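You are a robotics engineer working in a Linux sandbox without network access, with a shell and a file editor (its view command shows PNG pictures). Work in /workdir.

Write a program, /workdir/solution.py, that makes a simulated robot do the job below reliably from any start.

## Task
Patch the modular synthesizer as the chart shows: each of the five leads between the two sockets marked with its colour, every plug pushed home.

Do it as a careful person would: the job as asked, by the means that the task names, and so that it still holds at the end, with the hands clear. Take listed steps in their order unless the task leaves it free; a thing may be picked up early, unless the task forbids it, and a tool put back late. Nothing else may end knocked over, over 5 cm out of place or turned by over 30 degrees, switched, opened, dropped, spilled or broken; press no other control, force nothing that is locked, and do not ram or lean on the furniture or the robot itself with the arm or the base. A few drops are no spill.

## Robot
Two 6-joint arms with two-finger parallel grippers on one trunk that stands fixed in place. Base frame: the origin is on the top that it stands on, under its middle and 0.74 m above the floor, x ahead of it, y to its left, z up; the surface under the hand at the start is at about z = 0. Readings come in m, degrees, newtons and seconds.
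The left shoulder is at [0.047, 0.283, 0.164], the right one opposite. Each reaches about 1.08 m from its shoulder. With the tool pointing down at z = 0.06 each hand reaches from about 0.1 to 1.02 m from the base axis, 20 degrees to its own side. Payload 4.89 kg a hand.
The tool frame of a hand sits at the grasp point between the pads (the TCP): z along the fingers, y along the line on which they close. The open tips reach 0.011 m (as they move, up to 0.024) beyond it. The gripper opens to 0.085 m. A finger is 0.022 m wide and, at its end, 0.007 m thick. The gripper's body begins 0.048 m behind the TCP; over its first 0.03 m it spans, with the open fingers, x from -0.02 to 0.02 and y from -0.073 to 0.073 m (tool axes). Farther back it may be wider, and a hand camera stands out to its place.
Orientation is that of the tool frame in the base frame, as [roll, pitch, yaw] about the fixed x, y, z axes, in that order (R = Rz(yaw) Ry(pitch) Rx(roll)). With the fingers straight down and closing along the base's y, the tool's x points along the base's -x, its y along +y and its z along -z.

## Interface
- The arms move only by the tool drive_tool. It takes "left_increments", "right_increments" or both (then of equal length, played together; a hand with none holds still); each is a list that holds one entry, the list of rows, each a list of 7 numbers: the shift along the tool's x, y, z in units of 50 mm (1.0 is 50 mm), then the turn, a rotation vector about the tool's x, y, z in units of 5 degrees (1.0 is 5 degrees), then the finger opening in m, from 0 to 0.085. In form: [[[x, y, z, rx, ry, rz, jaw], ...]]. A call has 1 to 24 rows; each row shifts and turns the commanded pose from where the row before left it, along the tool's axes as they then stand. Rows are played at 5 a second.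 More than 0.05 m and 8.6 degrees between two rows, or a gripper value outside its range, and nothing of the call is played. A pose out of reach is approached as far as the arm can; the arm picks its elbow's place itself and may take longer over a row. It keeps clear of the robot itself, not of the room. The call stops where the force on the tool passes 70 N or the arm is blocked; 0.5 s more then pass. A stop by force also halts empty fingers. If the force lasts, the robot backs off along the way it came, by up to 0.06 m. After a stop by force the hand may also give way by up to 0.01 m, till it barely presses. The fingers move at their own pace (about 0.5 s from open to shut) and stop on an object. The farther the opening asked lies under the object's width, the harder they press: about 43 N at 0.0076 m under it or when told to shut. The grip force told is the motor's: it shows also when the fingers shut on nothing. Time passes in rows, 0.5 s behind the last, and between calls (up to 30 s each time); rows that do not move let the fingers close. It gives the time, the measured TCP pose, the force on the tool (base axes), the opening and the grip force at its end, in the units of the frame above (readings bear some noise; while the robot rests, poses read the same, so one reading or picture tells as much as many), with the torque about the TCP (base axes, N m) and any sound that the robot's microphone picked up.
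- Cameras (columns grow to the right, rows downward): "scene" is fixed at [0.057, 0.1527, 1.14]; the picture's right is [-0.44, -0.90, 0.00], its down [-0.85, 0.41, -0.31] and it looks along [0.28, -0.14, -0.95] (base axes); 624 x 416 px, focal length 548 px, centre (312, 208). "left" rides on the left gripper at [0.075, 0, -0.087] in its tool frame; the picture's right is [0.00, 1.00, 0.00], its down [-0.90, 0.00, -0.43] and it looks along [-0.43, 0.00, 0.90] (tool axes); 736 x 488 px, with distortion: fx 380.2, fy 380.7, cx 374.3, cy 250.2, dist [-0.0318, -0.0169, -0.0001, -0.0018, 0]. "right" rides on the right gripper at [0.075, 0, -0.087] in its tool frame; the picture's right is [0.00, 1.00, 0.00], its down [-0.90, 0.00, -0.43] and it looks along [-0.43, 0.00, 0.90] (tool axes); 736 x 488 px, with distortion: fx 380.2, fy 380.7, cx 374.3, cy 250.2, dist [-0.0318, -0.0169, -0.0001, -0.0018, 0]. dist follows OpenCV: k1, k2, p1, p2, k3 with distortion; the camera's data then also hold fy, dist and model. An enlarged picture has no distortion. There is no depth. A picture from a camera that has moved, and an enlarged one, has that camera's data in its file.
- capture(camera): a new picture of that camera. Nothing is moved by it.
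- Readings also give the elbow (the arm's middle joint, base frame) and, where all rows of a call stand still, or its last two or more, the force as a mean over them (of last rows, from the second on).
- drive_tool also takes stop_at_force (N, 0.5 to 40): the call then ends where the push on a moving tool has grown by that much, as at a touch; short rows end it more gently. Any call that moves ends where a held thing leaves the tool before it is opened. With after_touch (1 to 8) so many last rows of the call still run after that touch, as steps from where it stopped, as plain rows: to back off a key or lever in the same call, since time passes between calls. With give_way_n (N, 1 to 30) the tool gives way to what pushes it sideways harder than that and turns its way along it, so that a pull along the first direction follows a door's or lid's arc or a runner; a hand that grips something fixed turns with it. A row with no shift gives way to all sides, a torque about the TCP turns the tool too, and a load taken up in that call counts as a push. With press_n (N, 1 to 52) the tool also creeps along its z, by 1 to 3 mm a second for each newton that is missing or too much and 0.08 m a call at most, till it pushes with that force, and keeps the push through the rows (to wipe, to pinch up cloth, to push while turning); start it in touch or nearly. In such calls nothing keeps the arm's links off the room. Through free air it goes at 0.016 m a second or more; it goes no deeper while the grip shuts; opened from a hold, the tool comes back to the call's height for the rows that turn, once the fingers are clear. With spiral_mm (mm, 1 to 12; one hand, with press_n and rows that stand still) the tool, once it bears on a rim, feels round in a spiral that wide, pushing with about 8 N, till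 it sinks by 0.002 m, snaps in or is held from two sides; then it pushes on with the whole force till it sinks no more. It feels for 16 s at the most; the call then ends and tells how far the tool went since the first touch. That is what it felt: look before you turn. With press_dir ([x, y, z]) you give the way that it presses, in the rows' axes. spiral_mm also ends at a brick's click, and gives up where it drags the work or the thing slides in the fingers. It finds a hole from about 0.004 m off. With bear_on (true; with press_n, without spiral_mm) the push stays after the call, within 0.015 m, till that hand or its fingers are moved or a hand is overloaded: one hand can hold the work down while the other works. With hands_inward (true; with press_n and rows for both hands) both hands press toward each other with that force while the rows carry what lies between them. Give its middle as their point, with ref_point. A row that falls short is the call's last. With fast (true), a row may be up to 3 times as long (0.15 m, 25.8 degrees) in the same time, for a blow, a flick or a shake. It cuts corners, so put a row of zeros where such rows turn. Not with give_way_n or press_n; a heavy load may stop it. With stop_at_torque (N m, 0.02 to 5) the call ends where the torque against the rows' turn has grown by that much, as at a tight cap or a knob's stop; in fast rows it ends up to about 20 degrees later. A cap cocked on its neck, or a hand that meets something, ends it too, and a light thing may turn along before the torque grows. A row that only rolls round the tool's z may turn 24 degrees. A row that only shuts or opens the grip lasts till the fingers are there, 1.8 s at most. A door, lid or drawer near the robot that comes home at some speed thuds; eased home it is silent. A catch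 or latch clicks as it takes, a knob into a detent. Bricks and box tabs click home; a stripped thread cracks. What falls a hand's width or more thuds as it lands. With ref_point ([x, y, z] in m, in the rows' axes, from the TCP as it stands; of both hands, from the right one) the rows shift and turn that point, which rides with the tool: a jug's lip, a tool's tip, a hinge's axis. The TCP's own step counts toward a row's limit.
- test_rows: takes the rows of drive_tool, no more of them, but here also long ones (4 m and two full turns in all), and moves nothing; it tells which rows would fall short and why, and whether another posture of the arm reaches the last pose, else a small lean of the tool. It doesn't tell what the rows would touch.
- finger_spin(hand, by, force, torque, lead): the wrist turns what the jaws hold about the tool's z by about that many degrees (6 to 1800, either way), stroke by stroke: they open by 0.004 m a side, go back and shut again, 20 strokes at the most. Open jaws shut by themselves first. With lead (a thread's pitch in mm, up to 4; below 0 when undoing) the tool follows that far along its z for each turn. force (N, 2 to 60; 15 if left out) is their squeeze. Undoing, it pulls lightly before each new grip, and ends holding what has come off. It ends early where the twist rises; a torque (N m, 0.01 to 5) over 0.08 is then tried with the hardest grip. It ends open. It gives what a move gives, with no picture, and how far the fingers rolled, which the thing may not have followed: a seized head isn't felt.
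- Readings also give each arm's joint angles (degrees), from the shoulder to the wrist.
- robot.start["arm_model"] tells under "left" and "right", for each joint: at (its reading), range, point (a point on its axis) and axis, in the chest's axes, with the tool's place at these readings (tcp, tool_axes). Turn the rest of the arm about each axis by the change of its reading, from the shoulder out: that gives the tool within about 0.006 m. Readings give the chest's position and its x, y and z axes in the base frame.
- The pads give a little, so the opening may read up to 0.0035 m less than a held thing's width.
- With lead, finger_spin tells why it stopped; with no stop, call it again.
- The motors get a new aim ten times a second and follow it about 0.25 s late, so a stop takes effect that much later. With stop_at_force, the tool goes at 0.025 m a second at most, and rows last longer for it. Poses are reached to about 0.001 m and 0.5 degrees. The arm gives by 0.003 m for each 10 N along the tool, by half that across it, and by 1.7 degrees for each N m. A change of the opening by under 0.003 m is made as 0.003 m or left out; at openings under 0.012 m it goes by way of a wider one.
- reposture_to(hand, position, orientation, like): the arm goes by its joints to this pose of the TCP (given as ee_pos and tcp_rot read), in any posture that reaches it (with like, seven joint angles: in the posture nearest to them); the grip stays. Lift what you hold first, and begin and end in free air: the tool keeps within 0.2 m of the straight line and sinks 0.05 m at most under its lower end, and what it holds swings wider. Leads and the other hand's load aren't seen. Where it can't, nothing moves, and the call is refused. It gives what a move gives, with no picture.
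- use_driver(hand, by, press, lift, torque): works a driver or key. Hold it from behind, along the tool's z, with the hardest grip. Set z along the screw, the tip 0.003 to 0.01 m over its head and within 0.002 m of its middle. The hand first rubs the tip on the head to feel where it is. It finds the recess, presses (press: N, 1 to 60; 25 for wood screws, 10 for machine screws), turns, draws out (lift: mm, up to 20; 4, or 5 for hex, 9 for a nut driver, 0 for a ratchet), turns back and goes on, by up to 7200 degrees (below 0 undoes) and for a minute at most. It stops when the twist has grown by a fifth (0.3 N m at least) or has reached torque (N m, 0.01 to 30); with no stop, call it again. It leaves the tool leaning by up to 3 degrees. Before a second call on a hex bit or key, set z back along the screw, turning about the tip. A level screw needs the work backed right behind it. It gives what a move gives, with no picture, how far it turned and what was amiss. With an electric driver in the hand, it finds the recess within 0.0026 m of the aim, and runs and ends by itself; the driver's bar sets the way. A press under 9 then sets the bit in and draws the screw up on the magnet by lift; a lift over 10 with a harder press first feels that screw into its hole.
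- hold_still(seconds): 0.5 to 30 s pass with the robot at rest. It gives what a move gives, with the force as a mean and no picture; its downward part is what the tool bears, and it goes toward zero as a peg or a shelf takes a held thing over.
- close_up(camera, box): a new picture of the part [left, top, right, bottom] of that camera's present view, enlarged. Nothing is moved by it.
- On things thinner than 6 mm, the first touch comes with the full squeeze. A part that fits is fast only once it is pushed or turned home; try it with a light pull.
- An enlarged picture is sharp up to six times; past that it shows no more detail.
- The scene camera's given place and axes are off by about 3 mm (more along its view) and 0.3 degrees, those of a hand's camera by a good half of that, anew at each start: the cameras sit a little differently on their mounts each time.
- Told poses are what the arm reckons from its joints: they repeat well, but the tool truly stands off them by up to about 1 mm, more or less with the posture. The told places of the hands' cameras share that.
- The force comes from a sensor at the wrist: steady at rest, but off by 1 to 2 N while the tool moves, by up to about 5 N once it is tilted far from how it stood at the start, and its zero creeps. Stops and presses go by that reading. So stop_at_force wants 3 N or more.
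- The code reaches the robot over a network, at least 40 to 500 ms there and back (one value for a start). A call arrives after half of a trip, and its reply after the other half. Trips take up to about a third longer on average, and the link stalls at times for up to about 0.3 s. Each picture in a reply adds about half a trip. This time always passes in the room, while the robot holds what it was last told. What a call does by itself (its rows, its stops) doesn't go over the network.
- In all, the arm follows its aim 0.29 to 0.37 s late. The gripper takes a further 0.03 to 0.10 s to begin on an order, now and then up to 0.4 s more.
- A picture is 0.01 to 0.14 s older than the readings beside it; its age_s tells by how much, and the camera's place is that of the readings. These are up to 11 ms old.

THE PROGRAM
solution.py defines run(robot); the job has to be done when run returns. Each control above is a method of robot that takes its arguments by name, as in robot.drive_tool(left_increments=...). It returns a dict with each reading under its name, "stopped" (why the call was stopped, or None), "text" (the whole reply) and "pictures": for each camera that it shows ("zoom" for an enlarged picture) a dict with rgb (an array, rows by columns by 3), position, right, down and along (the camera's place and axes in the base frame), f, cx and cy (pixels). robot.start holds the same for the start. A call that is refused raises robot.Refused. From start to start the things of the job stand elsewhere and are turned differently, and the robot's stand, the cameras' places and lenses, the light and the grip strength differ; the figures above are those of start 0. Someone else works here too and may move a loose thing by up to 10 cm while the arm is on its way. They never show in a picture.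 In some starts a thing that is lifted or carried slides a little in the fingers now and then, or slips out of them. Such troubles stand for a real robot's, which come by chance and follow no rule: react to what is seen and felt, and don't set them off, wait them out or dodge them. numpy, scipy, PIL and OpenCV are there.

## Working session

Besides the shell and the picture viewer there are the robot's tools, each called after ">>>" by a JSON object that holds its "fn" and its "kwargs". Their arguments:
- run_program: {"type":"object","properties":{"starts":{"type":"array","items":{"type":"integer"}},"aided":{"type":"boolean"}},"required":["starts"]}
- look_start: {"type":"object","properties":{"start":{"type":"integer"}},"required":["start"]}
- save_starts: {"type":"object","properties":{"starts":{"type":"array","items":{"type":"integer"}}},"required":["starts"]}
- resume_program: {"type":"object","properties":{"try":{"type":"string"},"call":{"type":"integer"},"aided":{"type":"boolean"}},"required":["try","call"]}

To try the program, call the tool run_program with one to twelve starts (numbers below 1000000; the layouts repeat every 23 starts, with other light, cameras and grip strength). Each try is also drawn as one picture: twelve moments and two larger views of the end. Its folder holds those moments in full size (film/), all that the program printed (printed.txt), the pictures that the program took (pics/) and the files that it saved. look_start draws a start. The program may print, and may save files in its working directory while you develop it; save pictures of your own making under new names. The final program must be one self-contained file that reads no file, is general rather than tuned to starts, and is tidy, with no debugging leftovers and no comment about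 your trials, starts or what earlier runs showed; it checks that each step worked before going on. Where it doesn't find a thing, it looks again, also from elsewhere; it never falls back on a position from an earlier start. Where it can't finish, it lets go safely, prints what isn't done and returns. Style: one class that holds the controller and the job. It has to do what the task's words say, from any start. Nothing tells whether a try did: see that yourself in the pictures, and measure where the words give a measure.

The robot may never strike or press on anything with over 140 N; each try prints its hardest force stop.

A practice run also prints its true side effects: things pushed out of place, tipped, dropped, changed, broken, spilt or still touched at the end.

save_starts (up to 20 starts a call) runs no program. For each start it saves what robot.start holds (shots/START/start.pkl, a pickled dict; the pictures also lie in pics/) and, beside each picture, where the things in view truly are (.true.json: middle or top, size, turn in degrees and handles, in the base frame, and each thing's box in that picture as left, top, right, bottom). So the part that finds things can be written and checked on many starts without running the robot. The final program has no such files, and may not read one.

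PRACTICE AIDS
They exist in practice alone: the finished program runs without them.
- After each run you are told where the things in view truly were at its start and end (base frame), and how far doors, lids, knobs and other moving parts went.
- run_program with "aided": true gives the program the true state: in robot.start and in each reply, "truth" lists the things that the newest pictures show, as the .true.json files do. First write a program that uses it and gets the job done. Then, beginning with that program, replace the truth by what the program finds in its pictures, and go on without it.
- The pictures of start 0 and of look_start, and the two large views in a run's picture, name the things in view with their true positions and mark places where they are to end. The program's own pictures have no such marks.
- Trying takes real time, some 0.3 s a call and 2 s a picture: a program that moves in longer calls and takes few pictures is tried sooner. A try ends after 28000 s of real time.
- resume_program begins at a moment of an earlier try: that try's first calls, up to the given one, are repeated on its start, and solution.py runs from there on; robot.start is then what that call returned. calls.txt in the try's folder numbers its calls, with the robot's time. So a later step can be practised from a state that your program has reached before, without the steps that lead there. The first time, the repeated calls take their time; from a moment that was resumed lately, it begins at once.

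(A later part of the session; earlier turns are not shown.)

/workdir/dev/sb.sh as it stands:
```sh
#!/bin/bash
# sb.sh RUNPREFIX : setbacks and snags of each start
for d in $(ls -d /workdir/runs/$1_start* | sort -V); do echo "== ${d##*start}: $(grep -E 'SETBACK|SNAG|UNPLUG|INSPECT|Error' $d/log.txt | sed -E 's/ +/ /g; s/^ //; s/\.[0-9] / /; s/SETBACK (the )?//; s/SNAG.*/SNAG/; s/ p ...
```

>>> {"fn": "run_program", "kwargs": {"starts": [23,24,25,26,27,28,29,30,31,32,33,34]}}

```text
start 23: the program ran to its end; ended at 1433 s after 614 calls; force stops 0; side effects: none; picture: runs/022_start23/film.png
truly, at the start (base frame, m): red patch lead middle [0.225, 0.267, 0.003]; red patch plug middle [0.186, 0.143, 0.007], turned 26.0 degrees; red patch plug middle [0.233, 0.137, 0.007], turned 161.0 degrees; yellow patch lead middle [0.315, 0.361, 0.003]; yellow patch plug middle [0.268, 0.241, 0.007], turned 8.0 degrees; yellow patch plug middle [0.315, 0.232, 0.007], turned 162.0 degrees; blue patch lead middle [0.193, -0.329, 0.003]; blue patch plug middle [0.123, -0.22, 0.007], turned 12.0 degrees; blue patch plug middle [0.167, -0.202, 0.007], turned -140.0 degrees; green patch lead middle [0.563, 0.398, 0.003]; green patch plug middle [0.488, 0.293, 0.007], turned 104.0 degrees; green patch plug middle [0.531, 0.272, 0.007], turned 121.0 degrees; purple patch lead middle [0.431, -0.383, 0.003]; purple patch plug middle [0.401, -0.257, 0.007], turned -20.0 degrees; purple patch plug middle [0.449, -0.255, 0.007], turned -14.0 degrees; patch chart middle [0.625, -0.023, 0.133], turned -90.0 degrees
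truly, at the end (base frame, m): red patch lead middle [0.439, 0.138, 0.118]; red patch plug middle [0.387, 0.133, 0.066], turned -111.0 degrees; red patch plug middle [0.387, 0.059, 0.066], turned 5.0 degrees; yellow patch lead middle [0.366, 0.004, 0.123]; yellow patch plug middle [0.337, 0.133, 0.066], turned 91.0 degrees; yellow patch plug middle [0.387, -0.089, 0.066], turned 67.0 degrees; blue patch lead middle [0.409, 0.062, 0.133]; blue patch plug middle [0.337, 0.059, 0.066], turned -133.0 degrees; blue patch plug middle [0.387, -0.015, 0.066], turned -126.0 degrees; green patch lead middle [0.319, -0.105, 0.155]; green patch plug middle [0.287, -0.015, 0.066], turned 27.0 degrees; green patch plug middle [0.387, -0.163, 0.066], turned 81.0 degrees; purple patch lead middle [0.377, -0.174, 0.103]; purple patch plug middle [0.337, -0.163, 0.066], turned 89.0 degrees; purple patch plug middle [0.337, -0.089, 0.066], turned 3.0 degrees
10

start 24: the program ran to its end; ended at 2053 s after 956 calls; force stops 4, the hardest at 70 N; side effects: none; picture: runs/022_start24/film.png
truly, at the start (base frame, m): red patch lead middle [0.089, 0.234, 0.003]; red patch plug middle [0.131, 0.112, 0.007], turned 63.0 degrees; red patch plug middle [0.173, 0.135, 0.007], turned -162.0 degrees; yellow patch lead middle [0.446, 0.399, 0.006]; yellow patch plug middle [0.364, 0.302, 0.007], turned -25.0 degrees; yellow patch plug middle [0.403, 0.274, 0.007], turned -46.0 degrees; blue patch lead middle [0.241, -0.35, 0.003]; blue patch plug middle [0.187, -0.232, 0.007], turned 4.0 degrees; blue patch plug middle [0.233, -0.22, 0.007], turned -148.0 degrees; green patch lead middle [0.479, 0.393, 0.005]; green patch plug middle [0.512, 0.267, 0.007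], turned -157.0 degrees; green patch plug middle [0.563, 0.292, 0.007], turned -152.0 degrees; purple patch lead middle [0.449, -0.444, 0.003]; purple patch plug middle [0.359, -0.35, 0.007], turned 11.0 degrees; purple patch plug middle [0.399, -0.324, 0.007], turned 16.0 degrees; patch chart middle [0.624, -0.019, 0.133], turned -92.0 degrees
truly, at the end (base frame, m): red patch lead middle [0.366, 0.156, 0.096]; red patch plug middle [0.387, 0.059, 0.066], turned -156.0 degrees; red patch plug middle [0.387, 0.133, 0.066], turned -107.0 degrees; yellow patch lead middle [0.405, 0.041, 0.127]; yellow patch plug middle [0.387, -0.089, 0.066], turned 131.0 degrees; yellow patch plug middle [0.337, 0.133, 0.066], turned 35.0 degrees; blue patch lead middle [0.403, 0.068, 0.136]; blue patch plug middle [0.337, 0.059, 0.066], turned -122.0 degrees; blue patch plug middle [0.387, -0.015, 0.066], turned -44.0 degrees; green patch lead middle [0.322, -0.127, 0.129]; green patch plug middle [0.387, -0.163, 0.067], turned 133.0 degrees; green patch plug middle [0.287, -0.015, 0.066], turned -77.0 degrees; purple patch lead middle [0.387, -0.158, 0.097]; purple patch plug middle [0.337, -0.089, 0.066], turned -169.0 degrees; purple patch plug middle [0.337, -0.163, 0.066], turned 122.0 degrees
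10

start 25: the program ran to its end; ended at 1494 s after 618 calls; force stops 0; side effects: none; picture: runs/022_start25/film.png
truly, at the start (base frame, m): red patch lead middle [0.27, 0.351, 0.003]; red patch plug middle [0.204, 0.239, 0.007], turned 13.0 degrees; red patch plug middle [0.249, 0.223, 0.007], turned 148.0 degrees; yellow patch lead middle [0.406, 0.418, 0.003]; yellow patch plug middle [0.371, 0.293, 0.007], turned 15.0 degrees; yellow patch plug middle [0.419, 0.289, 0.007], turned 168.0 degrees; blue patch lead middle [0.233, -0.415, 0.003]; blue patch plug middle [0.166, -0.304, 0.007], turned 11.0 degrees; blue patch plug middle [0.211, -0.287, 0.007], turned -142.0 degrees; green patch lead middle [0.553, 0.382, 0.003]; green patch plug middle [0.526, 0.255, 0.007], turned 127.0 degrees; green patch plug middle [0.574, 0.254, 0.007], turned 145.0 degrees; purple patch lead middle [0.523, -0.445, 0.003]; purple patch plug middle [0.432, -0.352, 0.007], turned 11.0 degrees; purple patch plug middle [0.472, -0.325, 0.007], turned 16.0 degrees; patch chart middle [0.628, -0.03, 0.133], turned -87.0 degrees
truly, at the end (base frame, m): red patch lead middle [0.436, 0.14, 0.108]; red patch plug middle [0.387, 0.133, 0.066], turned -112.0 degrees; red patch plug middle [0.387, 0.059, 0.066], turned -6.0 degrees; yellow patch lead middle [0.403, 0.032, 0.132]; yellow patch plug middle [0.387, -0.089, 0.066], turned -165.0 degrees; yellow patch plug middle [0.337, 0.133, 0.066], turned -157.0 degrees; blue patch lead middle [0.406, 0.064, 0.131]; blue patch plug middle [0.337, 0.059, 0.066], turned -130.0 degrees; blue patch plug middle [0.387, -0.015, 0.066], turned -112.0 degrees; green patch lead middle [0.318, -0.125, 0.13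]; green patch plug middle [0.387, -0.163, 0.066], turned 128.0 degrees; green patch plug middle [0.287, -0.015, 0.066], turned -87.0 degrees; purple patch lead middle [0.377, -0.178, 0.098]; purple patch plug middle [0.337, -0.163, 0.066], turned 88.0 degrees; purple patch plug middle [0.337, -0.089, 0.066], turned -10.0 degrees
10

start 26: the program ran to its end; ended at 1488 s after 615 calls; force stops 0; side effects: none; picture: runs/022_start26/film.png
truly, at the start (base frame, m): red patch lead middle [0.171, 0.248, 0.003]; red patch plug middle [0.106, 0.136, 0.007], turned 13.0 degrees; red patch plug middle [0.151, 0.12, 0.007], turned 148.0 degrees; yellow patch lead middle [0.39, 0.399, 0.003]; yellow patch plug middle [0.355, 0.274, 0.007], turned 14.0 degrees; yellow patch plug middle [0.403, 0.27, 0.007], turned 168.0 degrees; blue patch lead middle [0.221, -0.422, 0.003]; blue patch plug middle [0.248, -0.295, 0.007], turned -32.0 degrees; blue patch plug middle [0.292, -0.313, 0.007], turned 175.0 degrees; green patch lead middle [0.485, 0.354, 0.003]; green patch plug middle [0.453, 0.229, 0.007], turned 125.0 degrees; green patch plug middle [0.5, 0.226, 0.007], turned 142.0 degrees; purple patch lead middle [0.47, -0.394, 0.003]; purple patch plug middle [0.409, -0.279, 0.007], turned -5.0 degrees; purple patch plug middle [0.455, -0.265, 0.007], turned 0.0 degrees; patch chart middle [0.634, 0.104, 0.133], turned -90.0 degrees
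truly, at the end (base frame, m): red patch lead middle [0.332, 0.102, 0.101]; red patch plug middle [0.387, 0.133, 0.066], turned -13.0 degrees; red patch plug middle [0.387, 0.059, 0.066], turned -99.0 degrees; yellow patch lead middle [0.338, 0.019, 0.118]; yellow patch plug middle [0.387, -0.089, 0.066], turned 132.0 degrees; yellow patch plug middle [0.337, 0.133, 0.066], turned -116.0 degrees; blue patch lead middle [0.402, 0.071, 0.124]; blue patch plug middle [0.337, 0.059, 0.066], turned -115.0 degrees; blue patch plug middle [0.387, -0.015, 0.066], turned -76.0 degrees; green patch lead middle [0.313, -0.111, 0.155]; green patch plug middle [0.287, -0.015, 0.066], turned 19.0 degrees; green patch plug middle [0.387, -0.163, 0.066], turned 79.0 degrees; purple patch lead middle [0.375, -0.175, 0.104]; purple patch plug middle [0.337, -0.163, 0.066], turned 88.0 degrees; purple patch plug middle [0.337, -0.089, 0.066], turned 6.0 degrees
10

start 27: the program ran to its end; ended at 1404 s after 611 calls; force stops 0; side effects: none; picture: runs/022_start27/film.png
truly, at the start (base frame, m): red patch lead middle [0.237, 0.316, 0.003]; red patch plug middle [0.192, 0.194, 0.007], turned 23.0 degrees; red patch plug middle [0.239, 0.186, 0.007], turned 158.0 degrees; yellow patch lead middle [0.345, 0.398, 0.003]; yellow patch plug middle [0.352, 0.269, 0.007], turned 33.0 degrees; yellow patch plug middle [0.398, 0.28, 0.007], turned -174.0 degrees; blue patch lead middle [0.295, -0.458, 0.003]; blue patch plug middle [0.28, -0.329, 0.007], turned -14.0 degrees; blue patch plug middle [0.328, -0.333, 0.007], turned -166.0 degrees; green patch lead middle [0.588, 0.391, 0.003]; green patch plug middle [0.522, 0.28, 0.007], turned 108.0 degrees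; green patch plug middle [0.567, 0.263, 0.007], turned 126.0 degrees; purple patch lead middle [0.447, -0.443, 0.003]; purple patch plug middle [0.382, -0.331, 0.007], turned -3.0 degrees; purple patch plug middle [0.427, -0.315, 0.007], turned 2.0 degrees; patch chart middle [0.615, -0.044, 0.133], turned -89.0 degrees
truly, at the end (base frame, m): red patch lead middle [0.44, 0.135, 0.104]; red patch plug middle [0.387, 0.133, 0.066], turned -112.0 degrees; red patch plug middle [0.387, 0.059, 0.066], turned 1.0 degrees; yellow patch lead middle [0.367, 0.008, 0.116]; yellow patch plug middle [0.337, 0.133, 0.066], turned 97.0 degrees; yellow patch plug middle [0.387, -0.089, 0.066], turned 67.0 degrees; blue patch lead middle [0.399, 0.074, 0.128]; blue patch plug middle [0.337, 0.059, 0.066], turned -132.0 degrees; blue patch plug middle [0.387, -0.015, 0.066], turned -135.0 degrees; green patch lead middle [0.315, -0.135, 0.105]; green patch plug middle [0.387, -0.163, 0.066], turned 127.0 degrees; green patch plug middle [0.287, -0.015, 0.066], turned -125.0 degrees; purple patch lead middle [0.338, -0.188, 0.098]; purple patch plug middle [0.337, -0.089, 0.066], turned -150.0 degrees; purple patch plug middle [0.337, -0.163, 0.066], turned 129.0 degrees
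10

start 28: the program ran to its end; ended at 1579 s after 671 calls; force stops 0; side effects: none; picture: runs/022_start28/film.png
truly, at the start (base frame, m): red patch lead middle [0.224, 0.353, 0.003]; red patch plug middle [0.133, 0.26, 0.007], turned -1.0 degrees; red patch plug middle [0.173, 0.234, 0.007], turned 134.0 degrees; yellow patch lead middle [0.396, 0.376, 0.003]; yellow patch plug middle [0.306, 0.281, 0.007], turned -14.0 degrees; yellow patch plug middle [0.348, 0.257, 0.007], turned 136.0 degrees; blue patch lead middle [0.21, -0.298, 0.003]; blue patch plug middle [0.117, -0.207, 0.007], turned 25.0 degrees; blue patch plug middle [0.157, -0.18, 0.007], turned -127.0 degrees; green patch lead middle [0.488, 0.386, 0.003]; green patch plug middle [0.45, 0.264, 0.007], turned 39.0 degrees; green patch plug middle [0.497, 0.255, 0.007], turned 141.0 degrees; purple patch lead middle [0.396, -0.424, 0.003]; purple patch plug middle [0.336, -0.309, 0.007], turned -6.0 degrees; purple patch plug middle [0.382, -0.295, 0.007], turned 0.0 degrees; patch chart middle [0.543, -0.015, 0.133], turned -93.0 degrees
truly, at the end (base frame, m): red patch lead middle [0.398, 0.101, 0.091]; red patch plug middle [0.337, 0.133, 0.066], turned 41.0 degrees; red patch plug middle [0.337, 0.059, 0.066], turned -122.0 degrees; yellow patch lead middle [0.359, 0.032, 0.124]; yellow patch plug middle [0.337, -0.089, 0.066], turned -175.0 degrees; yellow patch plug middle [0.287, 0.133, 0.066], turned -141.0 degrees; blue patch lead middle [0.364, 0.054, 0.123]; blue patch plug middle [0.287, 0.059, 0.066], turned -121.0 degrees; blue patch plug middle [0.337, -0.015, 0.066], turned -100.0 degrees; green patch lead middle [0.259, -0.129, 0.138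]; green patch plug middle [0.337, -0.163, 0.066], turned 131.0 degrees; green patch plug middle [0.237, -0.015, 0.066], turned -163.0 degrees; purple patch lead middle [0.345, -0.152, 0.093]; purple patch plug middle [0.287, -0.089, 0.066], turned 167.0 degrees; purple patch plug middle [0.287, -0.163, 0.066], turned 128.0 degrees
10

start 29: the program ran to its end; ended at 1613 s after 741 calls; force stops 0; side effects: none; picture: runs/022_start29/film.png
truly, at the start (base frame, m): red patch lead middle [0.21, 0.294, 0.003]; red patch plug middle [0.195, 0.165, 0.007], turned 151.0 degrees; yellow patch lead middle [0.367, 0.405, 0.004]; yellow patch plug middle [0.339, 0.273, 0.007], turned 100.0 degrees; yellow patch plug middle [0.382, 0.284, 0.007], turned -88.0 degrees; blue patch lead middle [0.253, -0.301, 0.003]; blue patch plug middle [0.168, -0.202, 0.007], turned 20.0 degrees; blue patch plug middle [0.21, -0.178, 0.007], turned -132.0 degrees; green patch lead middle [0.437, 0.366, 0.005]; green patch plug middle [0.473, 0.235, 0.007], turned 7.0 degrees; purple patch lead middle [0.344, -0.434, 0.003]; purple patch plug middle [0.323, -0.306, 0.007], turned -27.0 degrees; purple patch plug middle [0.371, -0.307, 0.007], turned -20.0 degrees; patch chart middle [0.624, 0.066, 0.133], turned -90.0 degrees
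truly, at the end (base frame, m): red patch lead middle [0.379, 0.157, 0.097]; red patch plug middle [0.387, 0.059, 0.066], turned 170.0 degrees; red patch plug middle [0.387, 0.133, 0.066], turned -112.0 degrees; yellow patch lead middle [0.382, 0.024, 0.126]; yellow patch plug middle [0.387, -0.089, 0.066], turned 131.0 degrees; yellow patch plug middle [0.337, 0.133, 0.066], turned -123.0 degrees; blue patch lead middle [0.42, 0.046, 0.115]; blue patch plug middle [0.337, 0.059, 0.066], turned -130.0 degrees; blue patch plug middle [0.387, -0.015, 0.066], turned -69.0 degrees; green patch lead middle [0.323, -0.104, 0.159]; green patch plug middle [0.287, -0.015, 0.066], turned 22.0 degrees; green patch plug middle [0.387, -0.163, 0.066], turned 88.0 degrees; purple patch lead middle [0.305, -0.18, 0.096]; purple patch plug middle [0.337, -0.089, 0.066], turned 121.0 degrees; purple patch plug middle [0.337, -0.163, 0.066], turned 115.0 degrees
10

start 30: the program ran to its end; ended at 1537 s after 616 calls; force stops 0; side effects: none; picture: runs/022_start30/film.png
truly, at the start (base frame, m): red patch lead middle [0.189, 0.272, 0.003]; red patch plug middle [0.154, 0.147, 0.007], turned 28.0 degrees; red patch plug middle [0.202, 0.142, 0.007], turned 163.0 degrees; yellow patch lead middle [0.353, 0.39, 0.003]; yellow patch plug middle [0.33, 0.262, 0.007], turned 20.0 degrees; yellow patch plug middle [0.378, 0.262, 0.007], turned 173.0 degrees; blue patch lead middle [0.223, -0.383, 0.003]; blue patch plug middle [0.172, -0.264, 0.007], turned -128.0 degrees; green patch lead middle [0.518, 0.35, 0.003]; green patch plug middle [0.456, 0.237, 0.007], turned 110.0 degrees; green patch plug middle [0.501, 0.222, 0.007], turned 128.0 degrees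; purple patch lead middle [0.48, -0.38, 0.003]; purple patch plug middle [0.519, -0.256, 0.007], turned -51.0 degrees; purple patch plug middle [0.561, -0.279, 0.007], turned -46.0 degrees; patch chart middle [0.64, 0.059, 0.133], turned -90.0 degrees
truly, at the end (base frame, m): red patch lead middle [0.389, 0.157, 0.098]; red patch plug middle [0.387, 0.059, 0.066], turned 159.0 degrees; red patch plug middle [0.387, 0.133, 0.066], turned -133.0 degrees; yellow patch lead middle [0.346, 0.002, 0.105]; yellow patch plug middle [0.337, 0.133, 0.066], turned 36.0 degrees; yellow patch plug middle [0.387, -0.089, 0.066], turned 69.0 degrees; blue patch lead middle [0.395, 0.076, 0.127]; blue patch plug middle [0.337, 0.059, 0.066], turned -112.0 degrees; blue patch plug middle [0.387, -0.015, 0.066], turned -81.0 degrees; green patch lead middle [0.31, -0.113, 0.149]; green patch plug middle [0.287, -0.015, 0.066], turned 24.0 degrees; green patch plug middle [0.387, -0.163, 0.066], turned 80.0 degrees; purple patch lead middle [0.374, -0.178, 0.101]; purple patch plug middle [0.337, -0.163, 0.066], turned 89.0 degrees; purple patch plug middle [0.337, -0.089, 0.066], turned -23.0 degrees
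10

start 31: the program ran to its end; ended at 2297 s after 907 calls; force stops 8, the hardest at 70 N; side effects: none; picture: runs/022_start31/film.png
truly, at the start (base frame, m): red patch lead middle [0.235, 0.349, 0.003]; red patch plug middle [0.233, 0.219, 0.007], turned 43.0 degrees; yellow patch lead middle [0.341, 0.415, 0.003]; yellow patch plug middle [0.333, 0.286, 0.007], turned 26.0 degrees; yellow patch plug middle [0.381, 0.292, 0.007], turned -180.0 degrees; blue patch lead middle [0.305, -0.466, 0.005]; blue patch plug middle [0.273, -0.34, 0.007], turned -176.0 degrees; blue patch plug middle [0.332, -0.335, 0.007], turned -180.0 degrees; green patch lead middle [0.56, 0.379, 0.003]; green patch plug middle [0.486, 0.273, 0.007], turned 105.0 degrees; green patch plug middle [0.53, 0.253, 0.007], turned 122.0 degrees; purple patch lead middle [0.36, -0.406, 0.003]; purple patch plug middle [0.393, -0.286, 0.007], turned 157.0 degrees; purple patch plug middle [0.444, -0.299, 0.007], turned -54.0 degrees; patch chart middle [0.613, -0.028, 0.133], turned -91.0 degrees
truly, at the end (base frame, m): red patch lead middle [0.449, 0.1, 0.093]; red patch plug middle [0.387, 0.133, 0.066], turned 34.0 degrees; red patch plug middle [0.387, 0.059, 0.066], turned -132.0 degrees; yellow patch lead middle [0.384, 0.033, 0.136]; yellow patch plug middle [0.337, 0.133, 0.066], turned -115.0 degrees; yellow patch plug middle [0.387, -0.089, 0.066], turned 24.0 degrees; blue patch lead middle [0.411, 0.063, 0.108]; blue patch plug middle [0.337, 0.059, 0.066], turned -129.0 degrees; blue patch plug middle [0.387, -0.015, 0.066], turned -113.0 degrees; green patch lead middle [0.315, -0.136, 0.105]; green patch plug middle [0.387, -0.163, 0.066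], turned 127.0 degrees; green patch plug middle [0.287, -0.015, 0.066], turned -130.0 degrees; purple patch lead middle [0.379, -0.177, 0.1]; purple patch plug middle [0.337, -0.163, 0.066], turned 101.0 degrees; purple patch plug middle [0.337, -0.089, 0.066], turned -7.0 degrees
10

start 32: the program ran to its end; ended at 1896 s after 726 calls; force stops 0; side effects: none; picture: runs/022_start32/film.png
truly, at the start (base frame, m): red patch lead middle [0.331, 0.402, 0.004]; red patch plug middle [0.245, 0.304, 0.007], turned 150.0 degrees; red patch plug middle [0.287, 0.279, 0.007], turned 148.0 degrees; yellow patch lead middle [0.346, 0.41, 0.006]; yellow patch plug middle [0.352, 0.281, 0.007], turned -90.0 degrees; yellow patch plug middle [0.401, 0.291, 0.007], turned 35.0 degrees; blue patch lead middle [0.201, -0.361, 0.003]; blue patch plug middle [0.163, -0.236, 0.007], turned -3.0 degrees; blue patch plug middle [0.21, -0.231, 0.007], turned -156.0 degrees; green patch lead middle [0.516, 0.387, 0.003]; green patch plug middle [0.482, 0.262, 0.007], turned 124.0 degrees; green patch plug middle [0.53, 0.258, 0.007], turned 141.0 degrees; purple patch lead middle [0.306, -0.437, 0.003]; purple patch plug middle [0.329, -0.31, 0.007], turned -44.0 degrees; purple patch plug middle [0.374, -0.327, 0.007], turned -39.0 degrees; patch chart middle [0.634, -0.059, 0.133], turned -90.0 degrees
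truly, at the end (base frame, m): red patch lead middle [0.409, 0.16, 0.091]; red patch plug middle [0.387, 0.133, 0.066], turned 27.0 degrees; red patch plug middle [0.387, 0.059, 0.066], turned -149.0 degrees; yellow patch lead middle [0.416, 0.041, 0.122]; yellow patch plug middle [0.387, -0.089, 0.066], turned -119.0 degrees; yellow patch plug middle [0.337, 0.133, 0.066], turned 10.0 degrees; blue patch lead middle [0.405, 0.069, 0.13]; blue patch plug middle [0.337, 0.059, 0.066], turned -121.0 degrees; blue patch plug middle [0.387, -0.015, 0.066], turned -38.0 degrees; green patch lead middle [0.329, -0.099, 0.161]; green patch plug middle [0.287, -0.015, 0.066], turned 20.0 degrees; green patch plug middle [0.387, -0.163, 0.066], turned 80.0 degrees; purple patch lead middle [0.323, -0.186, 0.096]; purple patch plug middle [0.337, -0.089, 0.066], turned 144.0 degrees; purple patch plug middle [0.337, -0.163, 0.066], turned 114.0 degrees
10

start 33: the program ran to its end; ended at 1438 s after 635 calls; force stops 0; side effects: none; picture: runs/022_start33/film.png
truly, at the start (base frame, m): red patch lead middle [0.167, 0.297, 0.003]; red patch plug middle [0.087, 0.194, 0.007], turned 6.0 degrees; red patch plug middle [0.13, 0.172, 0.007], turned 141.0 degrees; yellow patch lead middle [0.345, 0.409, 0.003]; yellow patch plug middle [0.269, 0.304, 0.007], turned -7.0 degrees; yellow patch plug middle [0.312, 0.284, 0.007], turned 147.0 degrees; blue patch lead middle [0.224, -0.457, 0.003]; blue patch plug middle [0.23, -0.327, 0.007], turned -23.0 degrees; blue patch plug middle [0.277, -0.338, 0.007], turned -176.0 degrees; green patch lead middle [0.551, 0.349, 0.003]; green patch plug middle [0.503, 0.228, 0.007], turned 117.0 degrees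; green patch plug middle [0.55, 0.219, 0.007], turned 135.0 degrees; purple patch lead middle [0.437, -0.415, 0.003]; purple patch plug middle [0.34, -0.327, 0.007], turned 15.0 degrees; purple patch plug middle [0.379, -0.298, 0.007], turned 20.0 degrees; patch chart middle [0.574, -0.056, 0.133], turned -91.0 degrees
truly, at the end (base frame, m): red patch lead middle [0.288, 0.093, 0.099]; red patch plug middle [0.337, 0.133, 0.066], turned 25.0 degrees; red patch plug middle [0.337, 0.059, 0.066], turned -128.0 degrees; yellow patch lead middle [0.344, 0.031, 0.143]; yellow patch plug middle [0.337, -0.089, 0.066], turned -104.0 degrees; yellow patch plug middle [0.287, 0.133, 0.066], turned -154.0 degrees; blue patch lead middle [0.36, 0.064, 0.129]; blue patch plug middle [0.287, 0.059, 0.066], turned -141.0 degrees; blue patch plug middle [0.337, -0.015, 0.066], turned -143.0 degrees; green patch lead middle [0.268, -0.131, 0.107]; green patch plug middle [0.337, -0.163, 0.066], turned 131.0 degrees; green patch plug middle [0.237, -0.015, 0.066], turned -92.0 degrees; purple patch lead middle [0.288, -0.188, 0.098]; purple patch plug middle [0.287, -0.089, 0.066], turned -160.0 degrees; purple patch plug middle [0.287, -0.163, 0.066], turned 130.0 degrees
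10

start 34: the program ran to its end; ended at 1703 s after 639 calls; force stops 0; side effects: none; picture: runs/022_start34/film.png
truly, at the start (base frame, m): red patch lead middle [0.264, 0.417, 0.003]; red patch plug middle [0.246, 0.288, 0.007], turned 35.0 degrees; red patch plug middle [0.294, 0.29, 0.007], turned 171.0 degrees; yellow patch lead middle [0.342, 0.478, 0.003]; yellow patch plug middle [0.332, 0.349, 0.007], turned 26.0 degrees; yellow patch plug middle [0.38, 0.354, 0.007], turned 179.0 degrees; blue patch lead middle [0.258, -0.393, 0.003]; blue patch plug middle [0.316, -0.276, 0.007], turned -178.0 degrees; green patch lead middle [0.534, 0.467, 0.003]; green patch plug middle [0.447, 0.371, 0.007], turned 97.0 degrees; green patch plug middle [0.488, 0.346, 0.007], turned 115.0 degrees; purple patch lead middle [0.36, -0.377, 0.003]; purple patch plug middle [0.395, -0.252, 0.007], turned -51.0 degrees; purple patch plug middle [0.438, -0.273, 0.007], turned -44.0 degrees; patch chart middle [0.622, 0.041, 0.133], turned -90.0 degrees
truly, at the end (base frame, m): red patch lead middle [0.388, 0.207, 0.097]; red patch plug middle [0.387, 0.109, 0.066], turned 156.0 degrees; red patch plug middle [0.387, 0.183, 0.066], turned -141.0 degrees; yellow patch lead middle [0.378, 0.075, 0.131]; yellow patch plug middle [0.387, -0.039, 0.066], turned 131.0 degrees; yellow patch plug middle [0.337, 0.183, 0.066], turned -130.0 degrees; blue patch lead middle [0.402, 0.118, 0.146]; blue patch plug middle [0.337, 0.109, 0.066], turned -125.0 degrees; blue patch plug middle [0.387, 0.035, 0.066], turned -73.0 degrees; green patch lead middle [0.305, -0.081, 0.101]; green patch plug middle [0.287, 0.035, 0.066], turned 25.0 degrees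; green patch plug middle [0.387, -0.113, 0.066], turned 70.0 degrees; purple patch lead middle [0.376, -0.125, 0.103]; purple patch plug middle [0.337, -0.113, 0.066], turned 91.0 degrees; purple patch plug middle [0.337, -0.039, 0.066], turned -8.0 degrees
10
```

```bash
cd /workdir && dev/sb.sh 022 20; cat dev/lg.sh; grep -n "STOP" runs/022_start24/log.txt runs/022_start31/log.txt | grep -v "as asked\|grew" | cut -c1-220 | head -60
```

```text
== 23: 1424 INSPECT [] {} 10;
== 24: 523 purple plug did not go home;815 SNAG;2047 INSPECT [] {} 10;
== 25: 1482 INSPECT [] {} 10;
== 26: 852 SNAG;1480 INSPECT [] {} 10;
== 27: 1394 INSPECT [] {} 10;
== 28: 1566 INSPECT [] {} 10;
== 29: 229 purple plug lies awkwardly in the right h;1292 SNAG;1294 resist;1444 SNAG;1604 INSPECT [] {} 10;
== 30: 1527 INSPECT [] {} 10;
== 31: 1790 yellow plug did not go home;1816 SNAG;1819 resist;1838 SNAG;1842 resist;2283 INSPECT [] {} 10;
== 32: 937 SNAG;940 resist;1013 fingers did not close on the yellow pin;1080 fingers did not close on the yellow pin;1317 UNPLUG 11;1883 INSPECT [] {} 10;
== 33: 1431 INSPECT [] {} 10;
== 34: 1692 INSPECT [] {} 10;
#!/bin/bash
# lg.sh RUN FROM_T TO_T : compact log
awk -v a=${2:-0} -v b=${3:-99999} '($1+0>=a && $1+0<=b) || $1+0==0' /workdir/runs/$1/log.txt | grep -v -E "${4:-^$}" | sed -E 's/ +/ /g; s/array//g; s/\[ /[/g; s/ \]/]/g' | cut -c1-${5:-200}
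runs/022_start24/log.txt:295: 482.9 STOP stopped in row 2 (right hand): the force on the tool passed its limit at 70 N (the readings are from after the stop); the commanded pose is now the measured one
runs/022_start24/log.txt:296: 485.3 STOP stopped in row 2 (right hand): the force on the tool passed its limit at 70 N (the readings are from after the stop); the commanded pose is now the measured one
runs/022_start24/log.txt:297: 487.3 STOP stopped in row 1 (right hand): the force on the tool passed its limit at 70 N (the readings are from after the stop); the commanded pose is now the measured one
runs/022_start24/log.txt:521:1003.9 STOP stopped in row 2 (right hand): the force on the tool passed its limit at 70 N (the readings are from after the stop); the commanded pose is now the measured one
runs/022_start31/log.txt:757:1726.5 STOP stopped in row 2 (right hand): the force on the tool passed its limit at 70 N (the readings are from after the stop); the commanded pose is now the measured one
runs/022_start31/log.txt:758:1729.8 STOP stopped in row 2 (right hand): the force on the tool passed its limit at 70 N (the readings are from after the stop); the commanded pose is now the measured one
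runs/022_start31/log.txt:759:1733.0 STOP stopped in row 2 (right hand): the force on the tool passed its limit at 70 N (the readings are from after the stop); the commanded pose is now the measured one
runs/022_start31/log.txt:760:1737.1 STOP stopped in row 2 (right hand): the force on the tool passed its limit at 70 N (the readings are from after the stop); the commanded pose is now the measured one
runs/022_start31/log.txt:761:1740.5 STOP stopped in row 2 (right hand): the force on the tool passed its limit at 70 N (the readings are from after the stop); the commanded pose is now the measured one
runs/022_start31/log.txt:762:1746.5 STOP stopped in row 2 (right hand): the force on the tool passed its limit at 70 N (the readings are from after the stop); the commanded pose is now the measured one
runs/022_start31/log.txt:767:1771.9 STOP stopped in row 2 (right hand): the force on the tool passed its limit at 70 N (the readings are from after the stop); the commanded pose is now the measured one
runs/022_start31/log.txt:768:1779.1 STOP stopped in row 2 (right hand): the force on the tool passed its limit at 70 N (the readings are from after the stop); the commanded pose is now the measured one
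```

```bash
cd /workdir && dev/lg.sh 022_start24 440 540 ' at |cand|view' 260; echo ......; dev/lg.sh 022_start24 960 1030 ' at |cand|view' 260; echo; dev/lg.sh 022_start31 1690 1850 ' at |cand|view' 260
```

```text
 444.1 STOP stopped in row 7 (right hand): the force on the tool changed by as much as was asked; the commanded pose now lies on the row's line, as far along as the tool got
 444.1 probe 6.300 1.500 [-0.18 -0.22 -3.74]
 449.2 STOP stopped in row 7 (right hand): the force on the tool changed by as much as was asked; the commanded pose now lies on the row's line, as far along as the tool got
 449.2 probe 6.300 -1.500 [-0.16 0.54 -3.77]
 454.6 STOP stopped in row 7 (right hand): the force on the tool changed by as much as was asked; the commanded pose now lies on the row's line, as far along as the tool got
 454.6 probe 11.300 0.000 [0.14 0.06 -6.24]
 459.5 STOP stopped in row 5 (right hand): the force on the tool changed by as much as was asked; the commanded pose now lies on the row's line, as far along as the tool got
 459.5 probe -1.700 1.500 [0.01 0.14 -0.67]
 464.3 STOP stopped in row 5 (right hand): the force on the tool changed by as much as was asked; the commanded pose now lies on the row's line, as far along as the tool got
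 464.3 probe -1.700 -1.500 [0.24 0.25 -0.71]
 469.1 STOP stopped in row 5 (right hand): the force on the tool changed by as much as was asked; the commanded pose now lies on the row's line, as far along as the tool got
 469.1 probe -6.700 0.000 [-0.11 0.38 0.28]
 475.0 probe 13.300 0.000 [0.36 -0.12 -7.71]
 491.7 jaw right 0.019 0.020 0.200 [-1. -0.8 -2.]
 492.9 jaw right 0.000 0.003 37.900 [-2.7 0.9 5.5]
 499.8 jaw right 0.019 0.019 0.000 [-1.3 -0.2 -2.2]
 501.2 jaw right 0.000 0.002 38.200 [-0.9 -0.6 -1.2]
 509.3 jaw right 0.019 0.019 0.100 [-0.8 -1.1 -1.5]
 510.6 jaw right 0.000 0.003 37.200 [-0.6 -1.2 0.5]
 516.9 pushed 8:0 8:8 11:11 15:7 18:4 23:10 24:-3 25:-1 26:-2 28:6 28:-1 30:31 R 20:3 21:13 21:25 21:35 R 20:-3 21:10 21:22 21:32 21:42 R 20:-2 20:13 21:23 21:30 21:41 21:49 34.000
 523.2 SETBACK the purple plug did not go home
 523.2 PUT DOWN right
 534.4 jaw right 0.030 0.030 0.100 [-0.3 -0.4 0.2]
right joints allow a turn about the tool's z of: [0.0, -140.0]
chest position: [-0.0002, -0.0, 0.1641]
chest axes: [[1.0, 0.0, 0.0], [0.0, 1.0, 0.0], [0.0, 0.0, 1.0]]
right joints allow a turn about the tool's z of: [0.0, -150.0]
chest position: [-0.0002, -0.0, 0.1641]
chest axes: [[1.0, 0.0, 0.0], [0.0, 1.0, 0.0], [0.0, 0.0, 1.0]]
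right joints allow a turn about the tool's z of: [0.0, -150.0]
chest position: [-0.0002, -0.0, 0.1641]
chest axes: [[1.0, 0.0, 0.0], [0.0, 1.0, 0.0], [0.0, 0.0, 1.0]]
right joints allow a turn about the tool's z of: [0.0, -150.0]
chest position: [-0.0002, -0.0, 0.1641]
chest axes: [[1.0, 0.0, 0.0], [0.0, 1.0, 0.0], [0.0, 0.0, 1.0]]
......
 977.7 jaw right 0.019 0.019 0.000 [-0.4 -0.1 -0.6]
 979.6 jaw right 0.000 0.014 35.300 [-0.8 -0.3 -0.3]
 992.7 jaw right 0.019 0.018 0.000 [0.4 0.5 0.4]
 994.8 jaw right 0.000 0.014 33.700 [-0.2 0.2 0.7]
1003.9 pushed 9:0 11:1 14:2 17:3 19:6 21:9 23:8 25:10 26:16 27:22 28:29 R 26:-1 27:16 27:23 28:30 29:36 R 27:0 28:18 28:26 29:31 30:38 36:28 36:36 39:3* 33.600
1006.2 jaw right 0.028 0.028 0.000 [-0.8 0.1 1.6]
1008.9 snap v045_r
1008.9 standing 2 (0.92, 23, 6, ([-0.08, -0.19, 0.05]))
1019.0 order [(0.17, 'red'), (0.42, 'yellow'), (-2, 'green'), (0.44, 'blue')]
1023.7 snap v046_r
1026.1 snap v047_r
1026.1 SEARCH [554.69 -303.68 0.] [(([517.63, -399.72, 7.]), ([0.23, -0.97, -0.]))]
1026.1 choices [(1.43, 'left', ([518., -400., 7.])), (-1.2, 'right', ([518., -400., 7.]))]
1029.4 snap v048_r
right joints allow a turn about the tool's z of: [0.0, -140.0]
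chest position: [-0.0002, -0.0, 0.1641]
chest axes: [[1.0, 0.0, 0.0], [0.0, 1.0, 0.0], [0.0, 0.0, 1.0]]
right joints allow a turn about the tool's z of: [0.0, -150.0]
chest position: [-0.0002, -0.0, 0.1641]
chest axes: [[1.0, 0.0, 0.0], [0.0, 1.0, 0.0], [0.0, 0.0, 1.0]]
right joints allow a turn about the tool's z of: [0.0, -150.0]
chest position: [-0.0002, -0.0, 0.1641]
chest axes: [[1.0, 0.0, 0.0], [0.0, 1.0, 0.0], [0.0, 0.0, 1.0]]
right joints allow a turn about the tool's z of: [0.0, -150.0]
chest position: [-0.0002, -0.0, 0.1641]
chest axes: [[1.0, 0.0, 0.0], [0.0, 1.0, 0.0], [0.0, 0.0, 1.0]]

1691.0 STOP stopped in row 6 (right hand): the force on the tool changed by as much as was asked; the commanded pose now lies on the row's line, as far along as the tool got
1691.0 probe 4.300 -1.500 [-0.12 0.3 -3.11]
1697.0 STOP stopped in row 7 (right hand): the force on the tool changed by as much as was asked; the commanded pose now lies on the row's line, as far along as the tool got
1697.0 probe 9.300 0.000 [0.23 0.22 -5.95]
1702.7 STOP stopped in row 5 (right hand): the force on the tool changed by as much as was asked; the commanded pose now lies on the row's line, as far along as the tool got
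1702.7 probe -4.700 0.000 [-0.07 -0.23 0.66]
1708.8 STOP stopped in row 7 (right hand): the force on the tool changed by as much as was asked; the commanded pose now lies on the row's line, as far along as the tool got
1708.8 probe 6.300 1.500 [-0.16 -0. -5.29]
1714.7 STOP stopped in row 7 (right hand): the force on the tool changed by as much as was asked; the commanded pose now lies on the row's line, as far along as the tool got
1714.7 probe 6.300 -1.500 [0.3 -0.11 -4.99]
1720.7 probe 11.300 0.000 [-0.13 -0.14 -8.39]
1752.3 jaw right 0.019 0.020 0.100 [1.9 2.8 -2.4]
1753.7 jaw right 0.000 0.014 39.000 [1.4 2.7 -2.4]
1763.0 jaw right 0.019 0.019 0.200 [1.5 3.1 -1.7]
1764.4 jaw right 0.000 0.014 38.800 [1.5 3.5 -1.8]
1780.5 pushed 8:0 9:6 11:10 15:-1 18:-7 19:17 21:-5 21:-2 25:-8 26:22 27:2 30:-14 30:0 32:-7 33:-2 33:22 33:0 33:2 33:10 33:26 R 32:-4 33:5 33:12 33:15 33:41 R 33:-4 33:7 33:19 33:15 33:16 33:-2 33:7 33:15 33:11 33:36 33:-3 39.200
1790.5 SETBACK the yellow plug did not go home
1790.5 PUT DOWN right
1816.0 STOP stopped in row 7 (right hand): the force on the tool changed by as much as was asked; the commanded pose now lies on the row's line, as far along as the tool got
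1816.0 SNAG [('right', ([-0.2, 0.1, -1.1]), ([422.11, -261.94, 66.66]))]
1819.3 SETBACK a move met with resistance
1825.0 PUT DOWN right
1838.4 STOP stopped in row 6 (right hand): the force on the tool changed by as much as was asked; the commanded pose now lies on the row's line, as far along as the tool got
1838.4 SNAG [('right', ([0.5, 0.7, -0.8]), ([396.11, -351.94, 63.56]))]
1842.0 SETBACK a move met with resistance
1847.9 PUT DOWN right
```

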